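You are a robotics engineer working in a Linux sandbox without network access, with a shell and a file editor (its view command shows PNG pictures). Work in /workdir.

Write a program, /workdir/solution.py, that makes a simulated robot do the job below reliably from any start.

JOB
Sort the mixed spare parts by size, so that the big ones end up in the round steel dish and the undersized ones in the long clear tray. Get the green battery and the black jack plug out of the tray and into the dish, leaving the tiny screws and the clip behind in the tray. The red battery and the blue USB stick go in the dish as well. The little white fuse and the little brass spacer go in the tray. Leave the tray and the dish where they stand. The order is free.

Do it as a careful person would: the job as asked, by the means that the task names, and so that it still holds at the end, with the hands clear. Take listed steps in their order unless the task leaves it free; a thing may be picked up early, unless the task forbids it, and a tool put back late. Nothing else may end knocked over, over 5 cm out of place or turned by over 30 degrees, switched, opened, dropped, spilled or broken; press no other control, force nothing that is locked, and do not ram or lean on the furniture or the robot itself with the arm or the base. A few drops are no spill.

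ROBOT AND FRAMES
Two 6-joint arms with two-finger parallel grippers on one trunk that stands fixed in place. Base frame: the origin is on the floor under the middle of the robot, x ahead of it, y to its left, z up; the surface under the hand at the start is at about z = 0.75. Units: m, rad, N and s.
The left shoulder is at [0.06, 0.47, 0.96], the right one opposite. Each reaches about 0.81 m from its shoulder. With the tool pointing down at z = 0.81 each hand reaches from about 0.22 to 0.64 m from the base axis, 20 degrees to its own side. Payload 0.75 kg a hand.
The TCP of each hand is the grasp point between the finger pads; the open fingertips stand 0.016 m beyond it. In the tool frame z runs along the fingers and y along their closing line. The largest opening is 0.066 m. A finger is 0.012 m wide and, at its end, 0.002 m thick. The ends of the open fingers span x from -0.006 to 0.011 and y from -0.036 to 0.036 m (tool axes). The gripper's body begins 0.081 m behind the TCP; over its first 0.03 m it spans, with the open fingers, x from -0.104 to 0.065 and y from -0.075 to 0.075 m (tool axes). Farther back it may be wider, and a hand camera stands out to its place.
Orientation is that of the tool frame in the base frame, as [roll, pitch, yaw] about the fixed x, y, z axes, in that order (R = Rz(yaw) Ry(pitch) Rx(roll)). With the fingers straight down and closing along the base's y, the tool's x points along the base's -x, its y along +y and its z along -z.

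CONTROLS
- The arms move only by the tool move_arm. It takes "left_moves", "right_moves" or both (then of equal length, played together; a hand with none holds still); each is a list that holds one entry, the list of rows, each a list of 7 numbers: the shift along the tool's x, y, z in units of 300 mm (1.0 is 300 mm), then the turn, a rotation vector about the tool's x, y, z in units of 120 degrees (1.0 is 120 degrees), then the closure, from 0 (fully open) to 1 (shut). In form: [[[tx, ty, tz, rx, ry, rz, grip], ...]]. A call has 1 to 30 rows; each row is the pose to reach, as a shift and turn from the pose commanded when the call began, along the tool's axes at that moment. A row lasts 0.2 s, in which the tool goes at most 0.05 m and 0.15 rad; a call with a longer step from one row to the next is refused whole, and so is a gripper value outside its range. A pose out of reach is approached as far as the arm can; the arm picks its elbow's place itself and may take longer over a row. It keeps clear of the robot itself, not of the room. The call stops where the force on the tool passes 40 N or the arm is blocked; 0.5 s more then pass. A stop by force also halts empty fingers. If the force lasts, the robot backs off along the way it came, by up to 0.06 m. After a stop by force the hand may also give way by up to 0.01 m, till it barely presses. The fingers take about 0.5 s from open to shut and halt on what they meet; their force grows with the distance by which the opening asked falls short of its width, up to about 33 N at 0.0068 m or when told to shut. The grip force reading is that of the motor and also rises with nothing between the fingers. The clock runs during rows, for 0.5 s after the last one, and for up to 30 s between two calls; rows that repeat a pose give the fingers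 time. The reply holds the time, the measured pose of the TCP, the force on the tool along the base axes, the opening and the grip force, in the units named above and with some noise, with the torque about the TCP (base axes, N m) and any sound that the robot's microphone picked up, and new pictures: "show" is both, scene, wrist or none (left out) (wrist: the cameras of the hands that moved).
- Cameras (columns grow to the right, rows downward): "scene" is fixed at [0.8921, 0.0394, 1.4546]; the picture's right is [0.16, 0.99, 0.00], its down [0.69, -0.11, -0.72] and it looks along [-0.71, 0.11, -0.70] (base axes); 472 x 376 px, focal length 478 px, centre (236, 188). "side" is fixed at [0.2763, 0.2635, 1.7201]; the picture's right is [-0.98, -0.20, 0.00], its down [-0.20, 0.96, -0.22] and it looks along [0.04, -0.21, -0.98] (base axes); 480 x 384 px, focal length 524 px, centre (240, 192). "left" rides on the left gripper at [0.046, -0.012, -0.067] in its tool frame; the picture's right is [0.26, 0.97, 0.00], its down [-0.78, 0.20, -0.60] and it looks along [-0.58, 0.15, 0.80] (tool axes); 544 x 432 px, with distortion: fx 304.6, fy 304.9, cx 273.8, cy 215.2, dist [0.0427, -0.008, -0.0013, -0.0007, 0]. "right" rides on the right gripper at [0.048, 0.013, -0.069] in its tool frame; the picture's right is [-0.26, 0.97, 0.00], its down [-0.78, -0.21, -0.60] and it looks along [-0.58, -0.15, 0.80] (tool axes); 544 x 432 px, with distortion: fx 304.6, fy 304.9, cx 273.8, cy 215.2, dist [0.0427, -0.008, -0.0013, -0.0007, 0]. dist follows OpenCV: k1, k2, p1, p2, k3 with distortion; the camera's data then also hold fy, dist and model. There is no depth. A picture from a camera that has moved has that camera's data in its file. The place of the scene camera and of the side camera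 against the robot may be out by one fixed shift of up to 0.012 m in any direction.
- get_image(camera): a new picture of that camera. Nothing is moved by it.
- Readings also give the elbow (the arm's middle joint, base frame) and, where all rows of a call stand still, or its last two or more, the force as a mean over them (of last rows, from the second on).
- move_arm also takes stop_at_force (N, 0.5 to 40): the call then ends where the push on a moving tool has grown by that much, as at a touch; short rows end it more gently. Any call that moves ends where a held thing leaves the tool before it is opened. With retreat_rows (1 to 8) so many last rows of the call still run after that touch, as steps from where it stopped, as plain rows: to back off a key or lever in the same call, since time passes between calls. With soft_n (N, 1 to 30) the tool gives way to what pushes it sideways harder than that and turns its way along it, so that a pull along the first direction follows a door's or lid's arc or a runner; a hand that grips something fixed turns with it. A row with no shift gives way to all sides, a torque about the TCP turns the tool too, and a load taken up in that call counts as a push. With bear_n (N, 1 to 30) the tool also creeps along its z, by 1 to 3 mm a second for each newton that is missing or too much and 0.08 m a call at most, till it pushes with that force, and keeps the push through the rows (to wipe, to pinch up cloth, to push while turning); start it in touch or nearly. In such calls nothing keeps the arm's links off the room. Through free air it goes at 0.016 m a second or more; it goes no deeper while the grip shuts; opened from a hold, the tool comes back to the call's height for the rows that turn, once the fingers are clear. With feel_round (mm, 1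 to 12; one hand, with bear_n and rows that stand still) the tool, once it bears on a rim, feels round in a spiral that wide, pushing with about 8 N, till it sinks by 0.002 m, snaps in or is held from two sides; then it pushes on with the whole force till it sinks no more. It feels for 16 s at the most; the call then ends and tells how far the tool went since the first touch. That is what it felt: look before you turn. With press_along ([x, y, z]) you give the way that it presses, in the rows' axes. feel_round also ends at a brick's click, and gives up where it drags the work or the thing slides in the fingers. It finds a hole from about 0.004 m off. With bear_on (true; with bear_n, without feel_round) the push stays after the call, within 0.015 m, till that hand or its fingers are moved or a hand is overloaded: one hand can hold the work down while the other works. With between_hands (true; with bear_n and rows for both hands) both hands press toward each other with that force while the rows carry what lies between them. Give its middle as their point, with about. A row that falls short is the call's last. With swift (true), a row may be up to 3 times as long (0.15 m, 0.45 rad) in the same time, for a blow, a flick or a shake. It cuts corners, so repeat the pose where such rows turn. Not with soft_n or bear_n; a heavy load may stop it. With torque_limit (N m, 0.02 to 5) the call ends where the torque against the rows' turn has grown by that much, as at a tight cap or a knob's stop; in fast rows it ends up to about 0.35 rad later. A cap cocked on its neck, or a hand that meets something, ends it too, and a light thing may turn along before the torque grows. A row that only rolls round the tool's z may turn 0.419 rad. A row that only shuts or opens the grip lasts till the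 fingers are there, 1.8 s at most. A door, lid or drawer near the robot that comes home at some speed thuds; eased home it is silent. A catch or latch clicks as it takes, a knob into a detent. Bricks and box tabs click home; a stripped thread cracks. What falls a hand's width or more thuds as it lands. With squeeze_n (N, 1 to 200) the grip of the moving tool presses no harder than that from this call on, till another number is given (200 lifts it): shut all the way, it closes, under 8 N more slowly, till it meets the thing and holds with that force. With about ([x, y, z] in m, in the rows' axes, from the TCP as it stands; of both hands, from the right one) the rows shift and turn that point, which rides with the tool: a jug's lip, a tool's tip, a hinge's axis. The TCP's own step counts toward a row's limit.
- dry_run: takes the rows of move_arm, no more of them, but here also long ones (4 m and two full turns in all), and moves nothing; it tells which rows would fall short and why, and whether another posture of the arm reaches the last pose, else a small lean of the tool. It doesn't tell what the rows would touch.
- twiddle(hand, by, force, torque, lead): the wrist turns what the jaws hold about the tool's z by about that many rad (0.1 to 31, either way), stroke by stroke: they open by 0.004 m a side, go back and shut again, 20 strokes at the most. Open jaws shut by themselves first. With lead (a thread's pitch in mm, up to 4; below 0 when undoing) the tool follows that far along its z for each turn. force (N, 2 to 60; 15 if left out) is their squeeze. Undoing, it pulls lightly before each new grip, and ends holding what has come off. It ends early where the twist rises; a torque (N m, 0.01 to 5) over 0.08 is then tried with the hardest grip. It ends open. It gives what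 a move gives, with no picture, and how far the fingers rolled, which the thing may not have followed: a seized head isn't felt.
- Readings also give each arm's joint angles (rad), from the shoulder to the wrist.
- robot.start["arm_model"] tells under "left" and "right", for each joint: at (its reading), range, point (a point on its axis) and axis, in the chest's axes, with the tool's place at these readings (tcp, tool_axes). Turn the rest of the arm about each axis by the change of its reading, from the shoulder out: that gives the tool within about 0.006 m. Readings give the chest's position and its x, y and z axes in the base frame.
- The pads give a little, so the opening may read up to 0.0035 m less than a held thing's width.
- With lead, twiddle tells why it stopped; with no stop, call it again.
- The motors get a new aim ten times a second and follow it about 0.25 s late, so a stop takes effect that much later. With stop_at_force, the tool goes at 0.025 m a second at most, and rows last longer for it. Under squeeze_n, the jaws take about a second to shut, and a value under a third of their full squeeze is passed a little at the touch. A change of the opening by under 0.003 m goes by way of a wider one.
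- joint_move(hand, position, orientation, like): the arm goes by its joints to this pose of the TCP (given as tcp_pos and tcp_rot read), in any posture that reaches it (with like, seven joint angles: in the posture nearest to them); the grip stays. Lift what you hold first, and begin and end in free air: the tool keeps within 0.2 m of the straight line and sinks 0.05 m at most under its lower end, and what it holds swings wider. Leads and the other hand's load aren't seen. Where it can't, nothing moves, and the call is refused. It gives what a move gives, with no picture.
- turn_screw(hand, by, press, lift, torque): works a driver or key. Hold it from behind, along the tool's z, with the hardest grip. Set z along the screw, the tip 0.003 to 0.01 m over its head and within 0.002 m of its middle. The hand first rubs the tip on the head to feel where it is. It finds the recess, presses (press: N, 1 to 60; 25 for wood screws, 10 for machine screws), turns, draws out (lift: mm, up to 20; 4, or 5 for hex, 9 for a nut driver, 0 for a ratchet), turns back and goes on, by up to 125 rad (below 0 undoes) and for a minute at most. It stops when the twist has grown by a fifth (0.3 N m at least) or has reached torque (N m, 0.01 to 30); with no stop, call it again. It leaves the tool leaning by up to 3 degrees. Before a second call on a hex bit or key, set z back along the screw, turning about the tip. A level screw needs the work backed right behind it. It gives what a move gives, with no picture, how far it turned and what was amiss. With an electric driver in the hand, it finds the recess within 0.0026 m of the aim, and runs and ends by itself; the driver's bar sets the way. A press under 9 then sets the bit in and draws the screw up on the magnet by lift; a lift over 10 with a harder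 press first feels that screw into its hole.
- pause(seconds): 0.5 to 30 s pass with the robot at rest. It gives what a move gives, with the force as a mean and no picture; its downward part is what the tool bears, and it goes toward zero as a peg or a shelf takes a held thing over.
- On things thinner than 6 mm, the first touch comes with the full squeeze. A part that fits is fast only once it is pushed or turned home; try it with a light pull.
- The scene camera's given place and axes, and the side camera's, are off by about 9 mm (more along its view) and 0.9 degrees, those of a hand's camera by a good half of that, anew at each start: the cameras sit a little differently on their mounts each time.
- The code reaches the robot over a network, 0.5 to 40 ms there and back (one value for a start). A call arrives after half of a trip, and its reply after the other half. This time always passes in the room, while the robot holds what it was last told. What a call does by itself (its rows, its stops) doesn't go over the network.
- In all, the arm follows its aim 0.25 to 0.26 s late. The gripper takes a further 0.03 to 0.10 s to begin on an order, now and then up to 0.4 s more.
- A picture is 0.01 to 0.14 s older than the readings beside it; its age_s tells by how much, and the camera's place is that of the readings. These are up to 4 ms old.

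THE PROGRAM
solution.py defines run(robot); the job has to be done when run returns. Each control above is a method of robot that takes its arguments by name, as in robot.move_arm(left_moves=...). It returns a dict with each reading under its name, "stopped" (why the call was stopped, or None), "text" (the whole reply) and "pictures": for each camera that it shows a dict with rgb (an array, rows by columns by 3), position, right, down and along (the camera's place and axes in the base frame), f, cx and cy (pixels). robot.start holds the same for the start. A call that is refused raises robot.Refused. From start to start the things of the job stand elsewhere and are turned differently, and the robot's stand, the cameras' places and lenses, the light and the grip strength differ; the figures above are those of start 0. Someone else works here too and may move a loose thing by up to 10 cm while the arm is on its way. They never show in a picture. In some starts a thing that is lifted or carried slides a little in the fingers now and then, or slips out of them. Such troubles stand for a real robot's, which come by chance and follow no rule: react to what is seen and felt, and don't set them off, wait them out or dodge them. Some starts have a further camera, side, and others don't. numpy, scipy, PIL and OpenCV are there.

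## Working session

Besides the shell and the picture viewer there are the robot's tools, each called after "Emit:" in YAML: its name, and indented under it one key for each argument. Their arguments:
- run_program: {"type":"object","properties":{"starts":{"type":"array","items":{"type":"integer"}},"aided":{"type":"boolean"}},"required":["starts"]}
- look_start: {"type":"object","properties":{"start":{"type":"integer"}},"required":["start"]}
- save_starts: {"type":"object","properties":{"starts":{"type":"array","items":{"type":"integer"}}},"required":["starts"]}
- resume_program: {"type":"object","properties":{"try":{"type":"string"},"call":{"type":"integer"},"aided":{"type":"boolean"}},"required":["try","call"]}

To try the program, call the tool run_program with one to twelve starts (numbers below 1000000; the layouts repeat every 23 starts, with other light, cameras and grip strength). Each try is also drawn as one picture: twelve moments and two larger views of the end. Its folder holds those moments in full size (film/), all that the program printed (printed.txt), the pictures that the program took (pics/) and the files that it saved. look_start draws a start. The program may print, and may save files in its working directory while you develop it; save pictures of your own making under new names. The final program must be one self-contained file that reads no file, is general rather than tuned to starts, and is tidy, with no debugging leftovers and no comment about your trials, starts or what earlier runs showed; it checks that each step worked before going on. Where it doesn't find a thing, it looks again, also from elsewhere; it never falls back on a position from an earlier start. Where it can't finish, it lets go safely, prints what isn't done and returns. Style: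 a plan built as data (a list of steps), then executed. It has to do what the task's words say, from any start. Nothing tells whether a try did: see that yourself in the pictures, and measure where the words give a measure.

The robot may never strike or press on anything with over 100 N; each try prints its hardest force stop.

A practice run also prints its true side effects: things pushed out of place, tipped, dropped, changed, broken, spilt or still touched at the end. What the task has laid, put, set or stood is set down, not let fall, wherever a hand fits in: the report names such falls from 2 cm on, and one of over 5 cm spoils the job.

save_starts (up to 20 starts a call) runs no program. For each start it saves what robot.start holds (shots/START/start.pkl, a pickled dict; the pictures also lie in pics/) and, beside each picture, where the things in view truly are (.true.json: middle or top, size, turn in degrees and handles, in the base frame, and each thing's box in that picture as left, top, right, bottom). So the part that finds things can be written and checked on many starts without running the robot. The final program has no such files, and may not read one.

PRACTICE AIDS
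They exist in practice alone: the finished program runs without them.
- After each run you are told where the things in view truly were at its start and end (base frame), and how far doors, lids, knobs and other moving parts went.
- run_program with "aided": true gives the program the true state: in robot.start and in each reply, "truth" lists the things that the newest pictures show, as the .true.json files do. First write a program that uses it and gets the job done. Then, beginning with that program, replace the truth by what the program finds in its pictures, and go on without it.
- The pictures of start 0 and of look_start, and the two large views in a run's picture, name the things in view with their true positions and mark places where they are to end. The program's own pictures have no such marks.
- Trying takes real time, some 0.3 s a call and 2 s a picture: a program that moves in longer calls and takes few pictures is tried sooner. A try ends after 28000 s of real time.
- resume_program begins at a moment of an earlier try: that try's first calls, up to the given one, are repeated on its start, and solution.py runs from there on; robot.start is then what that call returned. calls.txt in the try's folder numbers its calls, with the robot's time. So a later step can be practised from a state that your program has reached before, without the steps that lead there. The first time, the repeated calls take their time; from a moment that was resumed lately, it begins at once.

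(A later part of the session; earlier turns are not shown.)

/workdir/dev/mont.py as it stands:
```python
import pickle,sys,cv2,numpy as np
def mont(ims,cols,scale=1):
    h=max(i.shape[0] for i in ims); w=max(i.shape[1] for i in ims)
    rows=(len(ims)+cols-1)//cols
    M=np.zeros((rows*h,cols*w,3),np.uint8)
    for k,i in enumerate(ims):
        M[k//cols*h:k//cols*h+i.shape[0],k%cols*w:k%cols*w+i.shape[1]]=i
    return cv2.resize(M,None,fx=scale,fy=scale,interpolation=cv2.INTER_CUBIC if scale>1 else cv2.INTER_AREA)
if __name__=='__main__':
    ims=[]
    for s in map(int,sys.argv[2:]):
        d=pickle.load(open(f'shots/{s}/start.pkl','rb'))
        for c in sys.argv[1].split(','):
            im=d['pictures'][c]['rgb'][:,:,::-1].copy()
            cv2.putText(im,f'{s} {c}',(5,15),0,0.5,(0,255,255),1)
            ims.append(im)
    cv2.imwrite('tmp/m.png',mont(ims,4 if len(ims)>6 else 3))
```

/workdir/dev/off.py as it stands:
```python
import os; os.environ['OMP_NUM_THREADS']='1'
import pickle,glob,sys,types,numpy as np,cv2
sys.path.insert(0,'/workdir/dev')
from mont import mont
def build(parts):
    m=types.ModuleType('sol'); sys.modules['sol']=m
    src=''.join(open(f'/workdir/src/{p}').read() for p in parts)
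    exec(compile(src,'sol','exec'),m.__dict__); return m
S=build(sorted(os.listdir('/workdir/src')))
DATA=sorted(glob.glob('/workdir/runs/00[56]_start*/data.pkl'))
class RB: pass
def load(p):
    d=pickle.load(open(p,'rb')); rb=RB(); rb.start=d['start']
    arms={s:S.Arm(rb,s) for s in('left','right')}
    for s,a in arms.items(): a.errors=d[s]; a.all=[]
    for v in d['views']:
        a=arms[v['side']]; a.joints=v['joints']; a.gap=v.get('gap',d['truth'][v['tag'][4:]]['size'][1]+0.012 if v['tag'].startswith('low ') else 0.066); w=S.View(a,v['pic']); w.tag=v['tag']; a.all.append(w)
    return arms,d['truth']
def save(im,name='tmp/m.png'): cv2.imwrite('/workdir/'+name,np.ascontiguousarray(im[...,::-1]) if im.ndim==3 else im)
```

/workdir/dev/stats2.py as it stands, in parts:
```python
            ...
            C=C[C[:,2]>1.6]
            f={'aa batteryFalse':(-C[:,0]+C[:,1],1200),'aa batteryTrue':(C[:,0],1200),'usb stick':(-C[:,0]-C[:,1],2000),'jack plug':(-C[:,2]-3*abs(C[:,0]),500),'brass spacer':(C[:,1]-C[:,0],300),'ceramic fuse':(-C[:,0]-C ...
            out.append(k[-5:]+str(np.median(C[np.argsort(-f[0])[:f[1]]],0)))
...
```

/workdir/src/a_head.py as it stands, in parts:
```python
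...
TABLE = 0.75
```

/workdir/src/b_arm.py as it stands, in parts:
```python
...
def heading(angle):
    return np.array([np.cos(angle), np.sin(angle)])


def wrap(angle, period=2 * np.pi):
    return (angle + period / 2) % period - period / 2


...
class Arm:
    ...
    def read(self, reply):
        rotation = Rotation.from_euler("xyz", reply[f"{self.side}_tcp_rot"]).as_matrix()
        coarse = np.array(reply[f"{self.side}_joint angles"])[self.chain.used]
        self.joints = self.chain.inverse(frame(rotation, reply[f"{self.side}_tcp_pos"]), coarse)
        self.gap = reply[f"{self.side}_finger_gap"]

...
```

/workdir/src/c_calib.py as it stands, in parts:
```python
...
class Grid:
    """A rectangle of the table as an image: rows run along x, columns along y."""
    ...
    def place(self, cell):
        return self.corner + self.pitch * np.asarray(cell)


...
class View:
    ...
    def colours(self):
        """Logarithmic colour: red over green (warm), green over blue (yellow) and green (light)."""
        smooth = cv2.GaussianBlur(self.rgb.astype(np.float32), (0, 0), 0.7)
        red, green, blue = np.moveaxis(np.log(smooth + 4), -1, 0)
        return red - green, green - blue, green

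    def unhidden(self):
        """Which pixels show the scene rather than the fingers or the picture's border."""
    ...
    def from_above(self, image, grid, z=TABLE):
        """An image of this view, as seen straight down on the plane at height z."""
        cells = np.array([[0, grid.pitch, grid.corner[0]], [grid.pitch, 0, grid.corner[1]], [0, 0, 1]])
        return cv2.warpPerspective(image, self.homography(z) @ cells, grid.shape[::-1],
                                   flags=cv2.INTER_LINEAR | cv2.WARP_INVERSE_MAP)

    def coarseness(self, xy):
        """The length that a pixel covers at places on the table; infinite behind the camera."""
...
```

View /workdir/tmp/m.png

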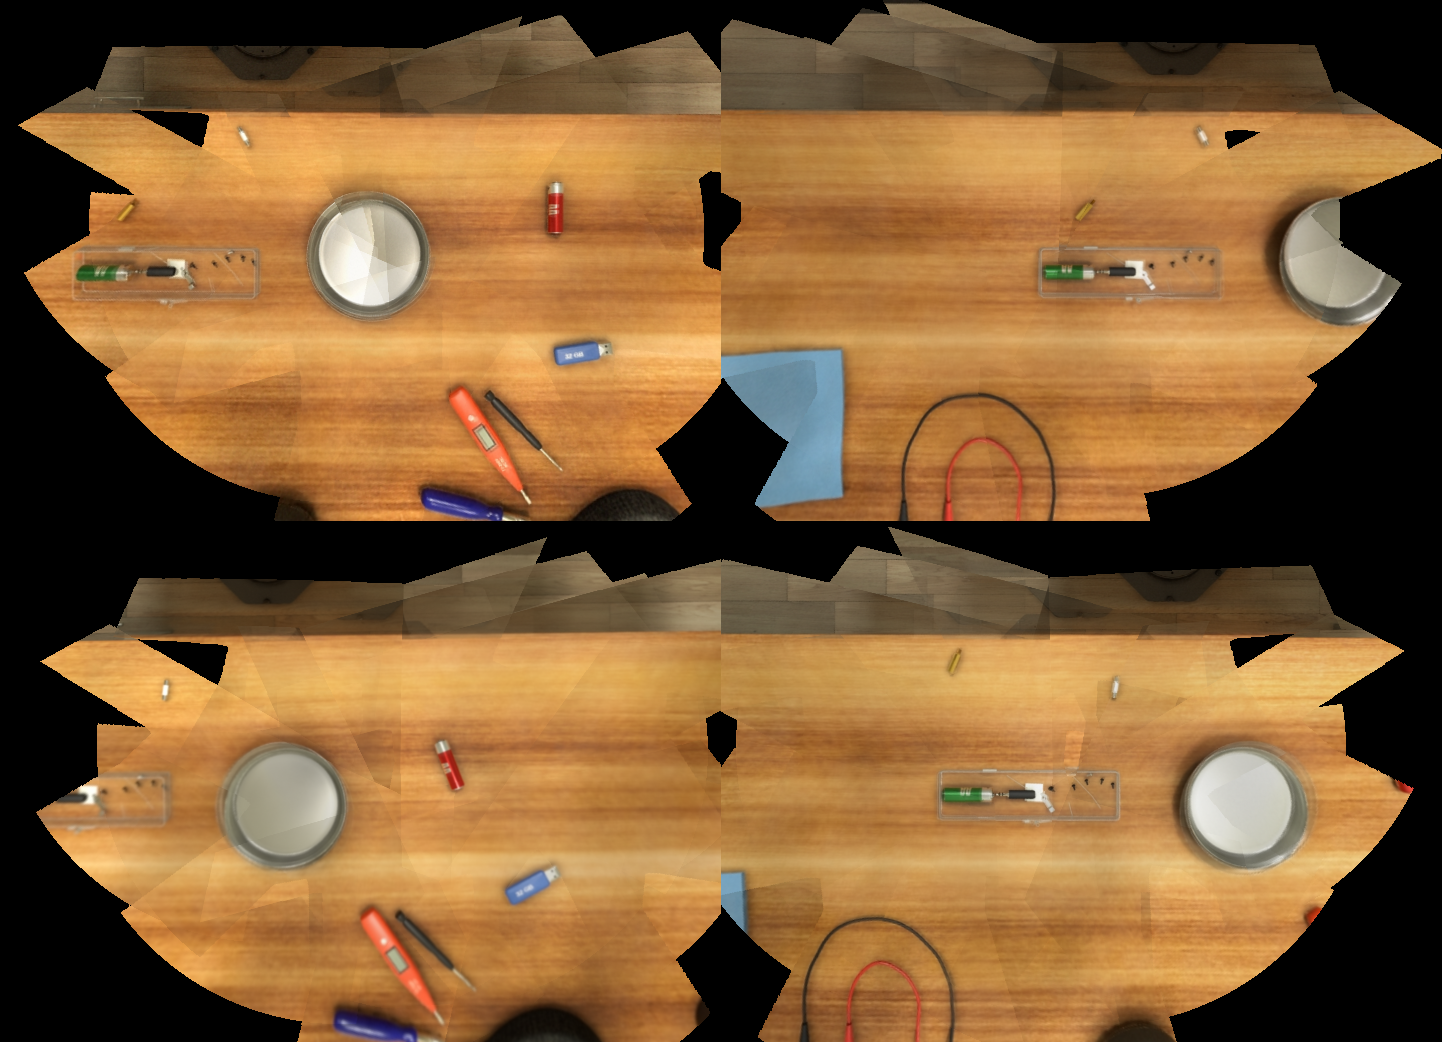

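```bash
cd /workdir && cat > src/d_find.py <<'E'


# ---------------------------------------------------------------- finding things

def ramp(value, none, full):
    return np.clip((value - none) / (full - none), 0, 1)


# A tint rates from 0 to 1 how much each pixel looks like one material.
def green(warm, yellow, light):
    return ramp(warm, 0.05, -0.3) * ramp(yellow, 0.1, 0.35)


def red(warm, yellow, light):
    return ramp(warm - yellow, 0.1, 0.55) * ramp(warm, 0.5, 0.8)


def blue(warm, yellow, light):
    return ramp(yellow, 0.05, -0.2) * ramp(warm, 0, -0.15) * ramp(yellow, -1.0, -0.75)


def neutral(warm, yellow, light):
    return ramp(np.abs(warm) + np.abs(yellow), 0.75, 0.4)


def black(warm, yellow, light):
    return neutral(warm, yellow, light) * ramp(light, 4.6, 4.2)


def white(warm, yellow, light):
    return neutral(warm, yellow, light) * ramp(light, 4.0, 4.6)


def brass(warm, yellow, light):
    return ramp(yellow - warm, 0.35, 0.65) * ramp(warm, -0.1, 0.05)


def pale_line(warm, yellow, light):
    return ramp(cv2.medianBlur(ramp(warm + yellow, 0, 1.5).__mul__(255).astype(np.uint8), 15) / 170 - warm - yellow, 0.02, 0.17).astype(np.float32)


def wooden(warm, yellow, light):
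    return ((warm > 0.1) & (np.abs(yellow - warm - 0.2) < 0.25) & (light > 3.9)).astype(np.float32)


@dataclass(frozen=True)
class Thing:
    """What a thing looks like from above: an outline at some height, filled with a tint."""
    name: str
    tint: object
    length: float
    width: float
    height: float
    rounding: float = 0.001
    band: tuple = (-1.0, 0.0)  # the tinted part, as distances outward from the outline
    metal_end: float = 0.0  # how far an untinted end sticks out
    wall: tuple = None  # a container's wall, as distances outward from the outline
    floor: float = 0.0
    thickness: float = 0.0


GREEN_BATTERY = Thing("green battery", green, 0.040, 0.014, 0.008, metal_end=0.010)
RED_BATTERY = Thing("red battery", red, 0.040, 0.014, 0.007, metal_end=0.010)
USB_STICK = Thing("USB stick", blue, 0.045, 0.018, 0.006, rounding=0.003, metal_end=0.013)
JACK_PLUG = Thing("jack plug", black, 0.025, 0.009, 0.005, rounding=0.002, metal_end=0.016)
FUSE = Thing("fuse", white, 0.019, 0.005, 0.003)
SPACER = Thing("spacer", brass, 0.023, 0.006, 0.003)
DISH = Thing("dish", neutral, 0.119, 0.119, 0.024, rounding=0.0595, band=(-0.007, 0), wall=(-0.012, 0.006))
TRAY = Thing("tray", pale_line, 0.178, 0.046, 0.014, rounding=0.004, band=(-0.001, 0.001), wall=(-0.003, 0.003))


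@dataclass
class Spot:
    """Where a thing lies, and the direction of its length."""
    thing: Thing
    xy: np.ndarray
    angle: float
    score: float = 0.0

    def local(self, xy):
        """Coordinates along and across the thing."""
        offset = xy - self.xy
        return offset @ heading(self.angle), offset @ heading(self.angle + np.pi / 2)

    def excess(self, xy):
        """How far places lie beyond the straight part of the thing's ends and of its sides."""
        along, across = self.local(xy)
        return (np.abs(along) - self.thing.length / 2 + self.thing.rounding,
                np.abs(across) - self.thing.width / 2 + self.thing.rounding)

    def distance(self, xy):
        """The distance from the outline, negative inside it."""
        ends, sides = self.excess(xy)
        outside = np.hypot(np.maximum(ends, 0), np.maximum(sides, 0))
        return outside + np.minimum(np.maximum(ends, sides), 0) - self.thing.rounding


def overhead(views, tint, grid, z):
    """The tint as seen from above, each place from the views that saw it best; 0 where unseen."""
    total, weights = np.zeros(grid.shape), np.full(grid.shape, 1e-3)
    for view in views:
        sharpness = 0.001 / view.coarseness(grid.xy)
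        weight = view.from_above(view.unhidden(), grid, z) * (sharpness > 0.5) * sharpness ** 4
        if weight.any():
            total += weight * view.from_above(tint(*view.colours()), grid, z)
            weights += weight
    return (total / weights).astype(np.float32)


def contrast(image, pitch, thing, angle):
    """For each cell: the tint on the thing if it lay there, less that on its worst flank."""
    half = pitch * np.ceil((np.abs(heading(angle)) * thing.length
                            + np.abs(heading(angle))[::-1] * thing.width + 0.014) / 2 / pitch)
    spot, xy = Spot(thing, np.zeros(2), angle), Grid((0, 0), half, pitch).xy
    distance, (along, across), (ends, sides) = spot.distance(xy), spot.local(xy), spot.excess(xy)

    def mean_over(inner, outer, where=True):
        zone = where * ramp(np.minimum(distance - inner, outer - distance), -pitch / 2, pitch / 2)
        return cv2.filter2D(image, -1, zone / zone.sum(), borderType=cv2.BORDER_CONSTANT)

    flanks = [(ends > sides) & (along * sign > 0) for sign in (-1, 1)]
    flanks += [(ends <= sides) & (across * sign > 0) for sign in (-1, 1)]
    edge = thing.band[1]
    return mean_over(*thing.band) - np.max([mean_over(edge + 0.0005, edge + 0.005, flank)
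                                            for flank in flanks], axis=0)


def find(thing, views, centre, reach, allowed=None):
    """The best match for a thing within reach of a place, or None."""
    def scores(centre, reach, pitch, angles):
        grid = Grid(centre, reach + thing.length / 2 + 0.012, pitch)
        image = overhead(views, thing.tint, grid, TABLE + thing.height)
        near = np.linalg.norm(grid.xy - centre, axis=-1) < reach
        return grid, near * np.array([contrast(image, pitch, thing, angle) for angle in angles])

    pitch = 0.0015 if thing.wall else 0.001
    step = np.pi if thing.length == thing.width else 0.9 * max(thing.width if thing.band[0] < -0.1 else 0, 0.008) / thing.length / 2
    angles = np.arange(0, np.pi, step)
    grid, score = scores(centre, reach, pitch, angles)
    if allowed:
        score = score * allowed(grid.xy)
    best, *cell = np.unravel_index(score.argmax(), score.shape)
    angles = angles[best] + step * np.linspace(-1, 1, 11)
    grid, score = scores(grid.place(cell), 0.006, 0.0005, angles)
    weights = np.maximum(score - 0.85 * score.max(), 0) + 1e-12
    xy = np.tensordot(weights.sum(0), grid.xy, 2) / weights.sum()
    return Spot(thing, xy, weights.sum((1, 2)) @ angles / weights.sum(), score.max())
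E
cat > dev/t_find.py <<'E'
import sys,time; sys.path.insert(0,'dev')
from off import *
K={'aa batteryFalse':S.GREEN_BATTERY,'jack plug':S.JACK_PLUG,'brass spacer':S.SPACER,'ceramic fuse':S.FUSE,'clear screw tray':S.TRAY,'steel parts dish':S.DISH,'aa batteryTrue':S.RED_BATTERY,'usb stick':S.USB_STICK}
for p in DATA[int(sys.argv[1])::2]:
    arms,T=load(p); out=[p.split('/')[3][9:]]; t0=time.time()
    for s,a in arms.items():
        V=[v for v in a.all if v.tag=='survey']; c=np.array([0.4,0.12*a.sign])
        for k in (list(K)[:6] if s=='right' else list(K)[5:]):
            f=S.find(K[k],V,c,0.3); d=f.xy-T[k]['centre'][:2]
            g=S.find(K[k],V,c,0.3,lambda xy: np.linalg.norm(xy-f.xy,axis=-1)>0.025)
            o='%s %.2f/%.2f %d'%(K[k].name[:4],f.score,g.score,np.linalg.norm(d)*1e3)
            H=[v for v in a.all if v.tag=='hover '+k]
            if H:
                h=S.find(K[k],H,f.xy,0.03); al,ac=f.local(h.xy)
                o+=' h%.2f(%.0f,%.1f,%.0f°)'%(h.score,al*1e3,ac*1e3,np.degrees(S.wrap(h.angle-np.radians(T[k]['yaw']),np.pi)))
            out.append(o)
    print(' | '.join(out),int(time.time()-t0),flush=True)
E
(python dev/t_find.py 0 > tmp/a.txt & python dev/t_find.py 1 > tmp/b.txt; wait); cat tmp/a.txt tmp/b.txt
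```

```text
2 | dish 0.90/0.17 21 | red  0.65/0.18 22 h0.74(3,0.3,-2°) | USB  0.84/0.12 11 h0.88(0,0.3,-2°) | gree 0.75/0.11 12 h0.77(3,0.1,-1°) | jack 0.72/0.30 1 h0.63(-0,0.2,2°) | spac 0.67/0.14 3 h0.71(0,0.2,-0°) | fuse 0.85/0.46 5 h0.83(0,0.1,-2°) | tray 0.60/0.37 5 | dish 0.61/0.13 4 41
46 | dish 0.91/0.11 3 | red  0.72/0.12 8 h0.78(3,-0.1,-1°) | USB  0.77/0.12 9 h0.80(-0,-0.5,0°) | gree 0.74/0.12 8 h0.75(3,0.1,-0°) | jack 0.83/0.23 5 h0.80(1,-0.0,2°) | spac 0.71/0.08 3 h0.77(-1,-0.3,0°) | fuse 0.82/0.45 2 h0.83(0,0.2,1°) | tray 0.55/0.36 2 | dish 0.60/0.12 4 42
51 | dish 0.80/0.15 14 | red  0.70/0.27 14 h0.63(-5,-0.1,-1°) | USB  0.84/0.13 19 h0.54(5,0.1,-2°) | gree 0.73/0.11 6 h0.75(3,0.5,0°) | jack 0.79/0.29 10 h0.74(1,0.5,3°) | spac 0.80/0.10 6 h0.80(-1,0.1,1°) | fuse 0.87/0.63 5 h0.85(0,-0.2,1°) | tray 0.60/0.38 5 | dish 0.82/0.17 3 41
54 | dish 0.75/0.14 4 | red  0.62/0.20 8 h0.81(-4,0.2,-1°) | USB  0.79/0.11 7 h0.85(-0,-0.1,-1°) | gree 0.78/0.11 3 h0.76(2,0.1,0°) | jack 0.78/0.45 10 h0.78(1,0.4,2°) | spac 0.77/0.08 5 h0.71(0,0.3,-2°) | fuse 0.84/0.43 4 h0.86(0,-0.3,0°) | tray 0.68/0.46 4 | dish 0.82/0.18 3 35
56 | dish 0.81/0.13 3 | red  0.72/0.19 4 h0.83(-2,0.3,-0°) | USB  0.84/0.14 4 h0.87(-0,-0.1,0°) | gree 0.71/0.10 15 h0.76(2,0.7,-1°) | jack 0.73/0.31 2 h0.52(0,0.2,10°) | spac 0.15/0.09 13 h0.72(7,2.0,-3°) | fuse 0.74/0.72 6 h0.84(1,0.0,-1°) | tray 0.54/0.36 9 | dish 0.66/0.09 9 33
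62 | dish 0.85/0.16 5 | red  0.70/0.16 11 h0.79(-0,0.1,-1°) | USB  0.84/0.12 13 h0.87(-0,-0.3,-1°) | gree 0.69/0.11 9 h0.78(2,0.6,0°) | jack 0.80/0.22 8 h0.67(1,-0.5,9°) | spac 0.78/0.11 7 h0.78(0,0.0,-0°) | fuse 0.84/0.44 6 h0.84(1,0.3,0°) | tray 0.43/0.29 7 | dish 0.76/0.16 6 34
67 | dish 0.78/0.09 3 | red  0.67/0.35 7 h0.82(-3,-0.4,-0°) | USB  0.81/0.13 9 h0.88(-0,-0.1,-0°) | gree 0.74/0.11 4 h0.76(3,-0.1,1°) | jack 0.84/0.30 12 h0.77(1,-0.3,2°) | spac 0.70/0.07 3 h0.70(-0,0.2,2°) | fuse 0.85/0.45 7 h0.84(0,0.2,-0°) | tray 0.58/0.38 7 | dish 0.79/0.19 8 34
4 | dish 0.91/0.18 7 | red  0.77/0.35 12 h0.84(-3,-0.3,0°) | USB  0.84/0.12 2 h0.86(0,-0.2,1°) | gree 0.68/0.11 7 h0.73(3,0.3,0°) | jack 0.82/0.38 5 h0.69(1,-0.4,3°) | spac 0.70/0.11 4 h0.74(0,-0.3,2°) | fuse 0.81/0.48 2 h0.82(1,0.0,1°) | tray 0.51/0.24 2 | dish 0.88/0.12 3 41
47 | dish 0.89/0.10 8 | red  0.76/0.25 4 h0.79(2,0.2,-1°) | USB  0.83/0.12 13 h0.86(0,0.0,-1°) | gree 0.76/0.11 13 h0.75(3,0.6,-0°) | jack 0.69/0.25 9 h0.78(0,0.2,1°) | spac 0.74/0.09 7 h0.75(-0,-0.5,-0°) | fuse 0.81/0.47 8 h0.82(0,0.1,-1°) | tray 0.59/0.35 9 | dish 0.78/0.15 7 42
52 | dish 0.87/0.10 8 | red  0.72/0.24 12 h0.76(2,0.0,0°) | USB  0.81/0.11 4 h0.84(0,-0.6,1°) | gree 0.75/0.11 9 h0.73(3,0.1,-0°) | jack 0.81/0.30 5 h0.74(0,0.1,3°) | spac 0.76/0.10 5 h0.75(-0,0.2,0°) | fuse 0.83/0.46 4 h0.84(-1,-0.2,-0°) | tray 0.58/0.38 3 | dish 0.81/0.15 5 42
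55 | dish 0.74/0.19 6 | red  0.63/0.23 10 h0.75(-3,-0.0,-1°) | USB  0.88/0.08 1 h0.88(-0,-0.2,-0°) | gree 0.76/0.11 11 h0.76(3,0.0,-0°) | jack 0.70/0.28 6 h0.72(1,0.5,1°) | spac 0.76/0.14 5 h0.72(0,-0.0,-1°) | fuse 0.47/0.44 9 h0.53(1,-0.2,-3°) | tray 0.64/0.42 6 | dish 0.75/0.18 8 36
58 | dish 0.87/0.13 2 | red  0.64/0.31 4 h0.81(-3,-0.3,0°) | USB  0.87/0.10 3 h0.87(-0,-0.3,0°) | gree 0.73/0.11 13 h0.75(4,0.3,-1°) | jack 0.80/0.28 6 h0.60(1,0.0,10°) | spac 0.25/0.12 6 h0.77(0,0.2,-0°) | fuse 0.82/0.50 8 h0.86(-1,0.3,0°) | tray 0.54/0.33 7 | dish 0.77/0.12 10 33
63 | dish 0.90/0.23 6 | red  0.66/0.28 11 h0.77(-2,-0.3,-1°) | USB  0.86/0.13 4 h0.89(0,0.1,-1°) | gree 0.75/0.13 15 h0.73(3,0.0,-1°) | jack 0.67/0.62 6 h0.64(-0,0.3,3°) | spac 0.66/0.08 7 h0.71(-0,-0.1,-0°) | fuse 0.82/0.45 8 h0.85(1,-0.2,-0°) | tray 0.61/0.40 9 | dish 0.65/0.16 12 34
68 | dish 0.82/0.13 4 | red  0.72/0.39 2 h0.78(-3,0.2,1°) | USB  0.87/0.05 9 h0.88(0,0.1,0°) | gree 0.71/0.12 13 h0.75(3,0.1,-1°) | jack 0.76/0.25 8 h0.75(0,-0.7,3°) | spac 0.79/0.09 7 h0.79(0,0.0,-1°) | fuse 0.88/0.48 8 h0.85(1,-0.2,-1°) | tray 0.53/0.34 8 | dish 0.88/0.13 11 34
```

```bash
cd /workdir && cat > dev/t2.py <<'E'
import sys,time; sys.path.insert(0,'dev')
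from off import *
ims=[]
for n,k,th in [(56,'brass spacer',S.SPACER),(58,'brass spacer',S.SPACER),(55,'ceramic fuse',S.FUSE),(56,'jack plug',S.JACK_PLUG),(58,'jack plug',S.JACK_PLUG),(62,'jack plug',S.JACK_PLUG)]:
    arms,T=load(f'runs/006_start{n}/data.pkl'); a=arms['right']; c=np.array(T[k]['centre'][:2]); g=S.Grid(c,0.03,0.0004)
    vs=[v for v in a.all if v.tag=='hover '+k]+sorted([v for v in a.all if v.tag=='survey' and v.from_above(v.unhidden(),g)[75,75]>0.5],key=lambda v:v.coarseness(c))
    row=[]
    for v in vs[:5]:
        row+=[v.from_above(v.rgb,g,0.753),np.repeat((v.from_above(th.tint(*v.colours()),g,0.753)*255).astype(np.uint8)[...,None],3,2)]
        cv2.putText(row[-1],'%.2f'%(v.coarseness(c)*1e3),(3,14),0,0.5,(0,255,0))
    ims+=row+[row[0]*0]*(10-len(row))
save(mont(ims,10))
E
python dev/t2.py
```

```text
(no output)
```

View /workdir/tmp/m.png

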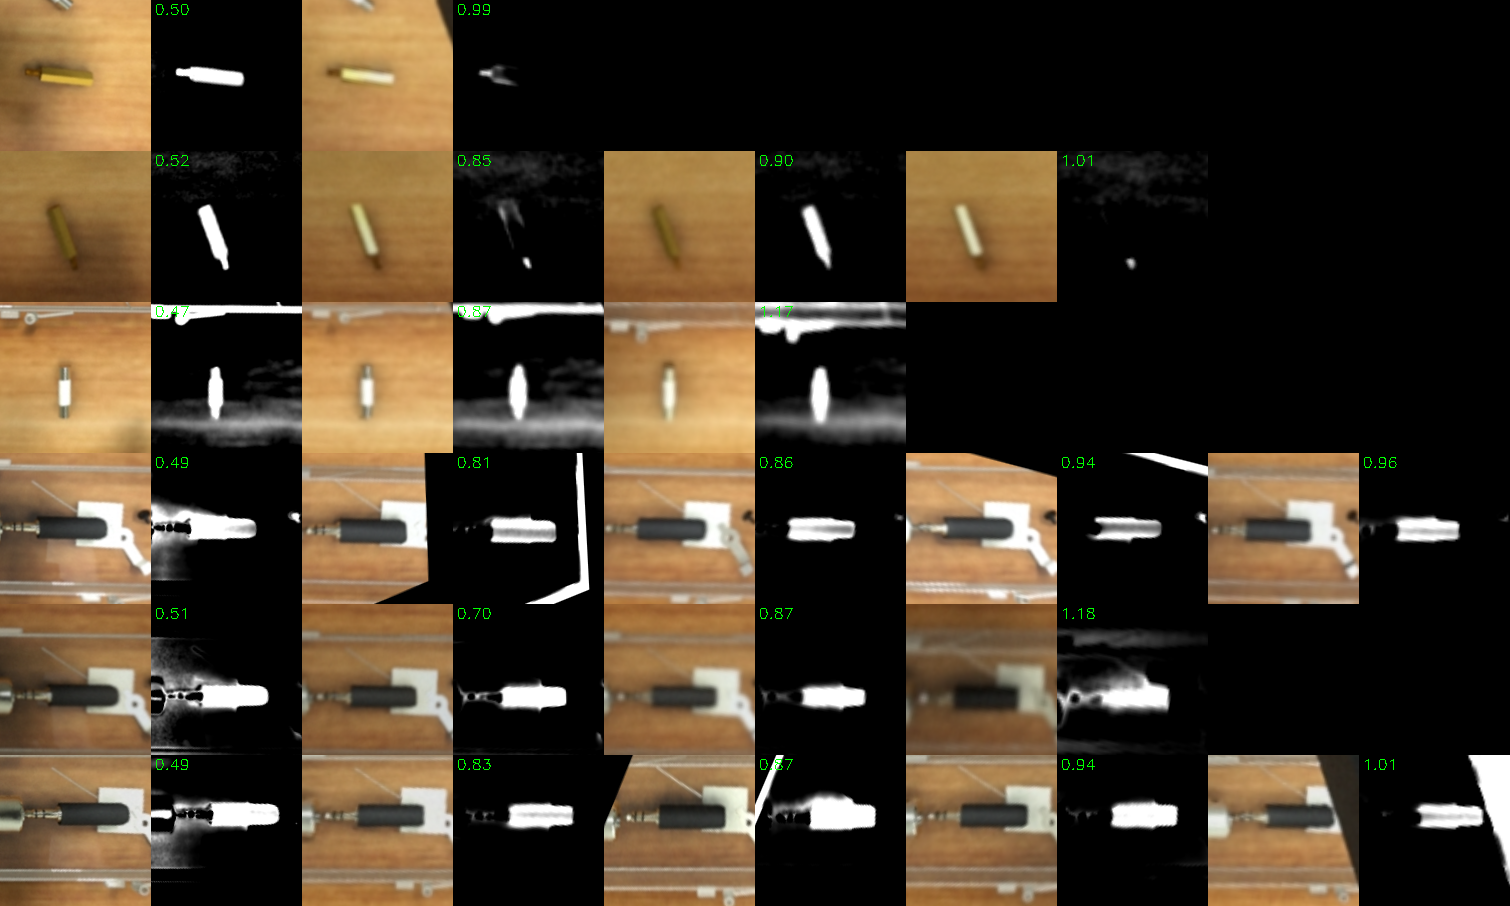

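```bash
cd /workdir && python - <<'E'
p='src/d_find.py'; s=open(p).read()
s=s.replace("ramp(np.abs(warm) + np.abs(yellow), 0.75, 0.4)","ramp(np.abs(warm) + np.abs(yellow), 0.58, 0.3)")
s=s.replace("ramp(light, 4.6, 4.2)","ramp(light, 4.75, 4.4)")
s=s.replace("""    return ramp(yellow - warm, 0.35, 0.65) * ramp(warm, -0.1, 0.05)
""","""    glare = ramp(yellow - 2.5 * warm, 0.03, 0.18) * ramp(yellow, 0.15, 0.27)
    return np.maximum(ramp(yellow - warm, 0.38, 0.65), glare) * ramp(warm, -0.15, -0.05)
""")
s=s.replace("""    return ramp(cv2.medianBlur(ramp(warm + yellow, 0, 1.5).__mul__(255).astype(np.uint8), 15) / 170 - warm - yellow, 0.02, 0.17).astype(np.float32)
""","""    return ramp(cv2.morphologyEx(warm + yellow, cv2.MORPH_BLACKHAT, np.ones((9, 9))), 0.04, 0.2)
""")
s=s.replace("green, 0.040,","green, 0.038,").replace("red, 0.040,","red, 0.038,").replace("metal_end=0.010","metal_end=0.012")
open(p,'w').write(s)
E
(python dev/t_find.py 0 > tmp/a.txt & python dev/t_find.py 1 > tmp/b.txt; wait); cat tmp/a.txt tmp/b.txt
```

```text
2 | dish 0.93/0.10 21 | red  0.65/0.16 22 h0.78(3,0.3,-1°) | USB  0.84/0.12 11 h0.88(0,0.3,-2°) | gree 0.74/0.12 12 h0.70(3,0.0,-1°) | jack 0.85/0.22 1 h0.82(0,0.1,1°) | spac 0.69/0.32 3 h0.71(0,0.1,-0°) | fuse 0.83/0.43 5 h0.79(0,0.0,-2°) | tray 0.66/0.39 5 | dish 0.75/0.12 4 33
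46 | dish 0.94/0.11 3 | red  0.71/0.12 8 h0.71(3,-0.1,-1°) | USB  0.77/0.12 9 h0.80(-0,-0.5,0°) | gree 0.73/0.13 7 h0.65(3,0.1,1°) | jack 0.83/0.32 5 h0.84(1,0.0,1°) | spac 0.73/0.26 3 h0.78(-1,-0.3,0°) | fuse 0.73/0.46 2 h0.75(0,0.2,1°) | tray 0.62/0.43 2 | dish 0.62/0.04 3 34
51 | dish 0.88/0.06 14 | red  0.68/0.26 14 h0.66(-5,-0.1,-1°) | USB  0.84/0.13 19 h0.54(5,0.1,-2°) | gree 0.72/0.12 6 h0.66(3,0.5,1°) | jack 0.84/0.27 11 h0.79(1,0.5,1°) | spac 0.81/0.17 6 h0.80(-1,0.1,1°) | fuse 0.83/0.73 5 h0.81(0,-0.3,1°) | tray 0.68/0.42 5 | dish 0.91/0.12 3 34
54 | dish 0.87/0.17 4 | red  0.61/0.22 8 h0.74(-4,0.1,-2°) | USB  0.79/0.11 7 h0.85(-0,-0.1,-1°) | gree 0.74/0.12 3 h0.66(2,0.1,2°) | jack 0.85/0.27 10 h0.85(1,0.4,2°) | spac 0.78/0.15 5 h0.72(0,0.3,-2°) | fuse 0.78/0.46 4 h0.80(0,-0.3,0°) | tray 0.70/0.47 3 | dish 0.89/0.17 2 36
56 | dish 0.89/0.17 3 | red  0.73/0.20 4 h0.75(-2,0.3,-1°) | USB  0.84/0.14 4 h0.87(-0,-0.1,0°) | gree 0.68/0.12 15 h0.71(2,0.7,-1°) | jack 0.85/0.27 2 h0.66(-0,0.1,7°) | spac 0.48/0.20 8 h0.74(3,0.5,-2°) | fuse 0.85/0.57 6 h0.82(1,0.2,-1°) | tray 0.59/0.37 9 | dish 0.81/0.11 9 36
62 | dish 0.92/0.14 5 | red  0.71/0.16 11 h0.72(-0,0.1,-0°) | USB  0.84/0.12 13 h0.87(-0,-0.3,-1°) | gree 0.63/0.13 9 h0.68(2,0.7,1°) | jack 0.84/0.30 8 h0.83(1,-0.2,1°) | spac 0.80/0.25 7 h0.78(0,0.1,-0°) | fuse 0.81/0.48 6 h0.79(1,0.2,0°) | tray 0.49/0.31 7 | dish 0.88/0.19 6 35
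67 | dish 0.87/0.17 3 | red  0.69/0.32 7 h0.80(-3,-0.3,-0°) | USB  0.81/0.13 9 h0.88(-0,-0.1,-0°) | gree 0.69/0.12 4 h0.66(3,-0.2,2°) | jack 0.86/0.33 12 h0.84(1,-0.3,2°) | spac 0.76/0.16 3 h0.72(-0,0.2,2°) | fuse 0.79/0.46 7 h0.81(1,0.1,-1°) | tray 0.64/0.42 7 | dish 0.88/0.22 8 36
4 | dish 0.94/0.16 7 | red  0.77/0.34 12 h0.78(-3,-0.3,0°) | USB  0.84/0.12 2 h0.86(0,-0.2,1°) | gree 0.66/0.12 7 h0.65(3,0.3,1°) | jack 0.80/0.37 5 h0.83(1,-0.2,2°) | spac 0.70/0.17 4 h0.74(0,-0.3,2°) | fuse 0.72/0.48 2 h0.73(1,0.1,2°) | tray 0.54/0.33 2 | dish 0.91/0.08 3 33
47 | dish 0.93/0.11 8 | red  0.77/0.23 4 h0.75(2,0.3,-1°) | USB  0.83/0.12 13 h0.86(0,0.0,-1°) | gree 0.75/0.12 12 h0.67(3,0.6,-1°) | jack 0.82/0.21 9 h0.87(1,0.2,1°) | spac 0.74/0.30 7 h0.75(-0,-0.5,-0°) | fuse 0.73/0.51 8 h0.76(0,0.0,-1°) | tray 0.67/0.37 9 | dish 0.86/0.14 7 34
52 | dish 0.91/0.06 8 | red  0.74/0.21 12 h0.72(2,0.1,-0°) | USB  0.81/0.11 4 h0.84(0,-0.6,1°) | gree 0.73/0.12 9 h0.67(3,0.2,-1°) | jack 0.85/0.23 5 h0.86(1,0.0,1°) | spac 0.79/0.23 5 h0.75(-0,0.1,0°) | fuse 0.78/0.43 4 h0.76(-0,-0.3,0°) | tray 0.66/0.43 3 | dish 0.92/0.08 5 34
55 | dish 0.89/0.18 6 | red  0.65/0.22 10 h0.70(-3,-0.1,-2°) | USB  0.88/0.08 1 h0.88(-0,-0.2,-0°) | gree 0.72/0.12 11 h0.68(3,0.0,-1°) | jack 0.87/0.36 6 h0.82(1,0.1,2°) | spac 0.76/0.17 5 h0.72(0,-0.0,-1°) | fuse 0.77/0.49 7 h0.74(0,-0.2,-2°) | tray 0.64/0.44 6 | dish 0.90/0.19 8 36
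58 | dish 0.92/0.06 2 | red  0.66/0.28 4 h0.76(-3,-0.2,-0°) | USB  0.87/0.10 3 h0.87(-0,-0.3,0°) | gree 0.72/0.12 13 h0.68(3,0.3,-1°) | jack 0.75/0.33 6 h0.75(1,0.1,4°) | spac 0.52/0.24 5 h0.77(1,-0.1,-0°) | fuse 0.79/0.48 8 h0.79(-1,0.2,0°) | tray 0.61/0.36 7 | dish 0.87/0.12 10 36
63 | dish 0.94/0.21 6 | red  0.64/0.27 11 h0.70(-2,-0.4,-2°) | USB  0.86/0.13 4 h0.89(0,0.1,-1°) | gree 0.72/0.14 15 h0.67(3,-0.0,-1°) | jack 0.84/0.55 6 h0.80(0,-0.1,1°) | spac 0.70/0.14 6 h0.72(-0,-0.2,-0°) | fuse 0.82/0.46 8 h0.80(1,-0.1,0°) | tray 0.64/0.43 9 | dish 0.75/0.18 12 35
68 | dish 0.90/0.16 4 | red  0.73/0.39 2 h0.72(-3,0.2,0°) | USB  0.87/0.05 9 h0.88(0,0.1,0°) | gree 0.67/0.12 13 h0.68(3,0.1,-1°) | jack 0.81/0.19 9 h0.86(0,-0.7,1°) | spac 0.79/0.18 7 h0.79(0,0.0,-1°) | fuse 0.82/0.47 8 h0.82(1,-0.2,-1°) | tray 0.61/0.39 8 | dish 0.87/0.06 11 36
```

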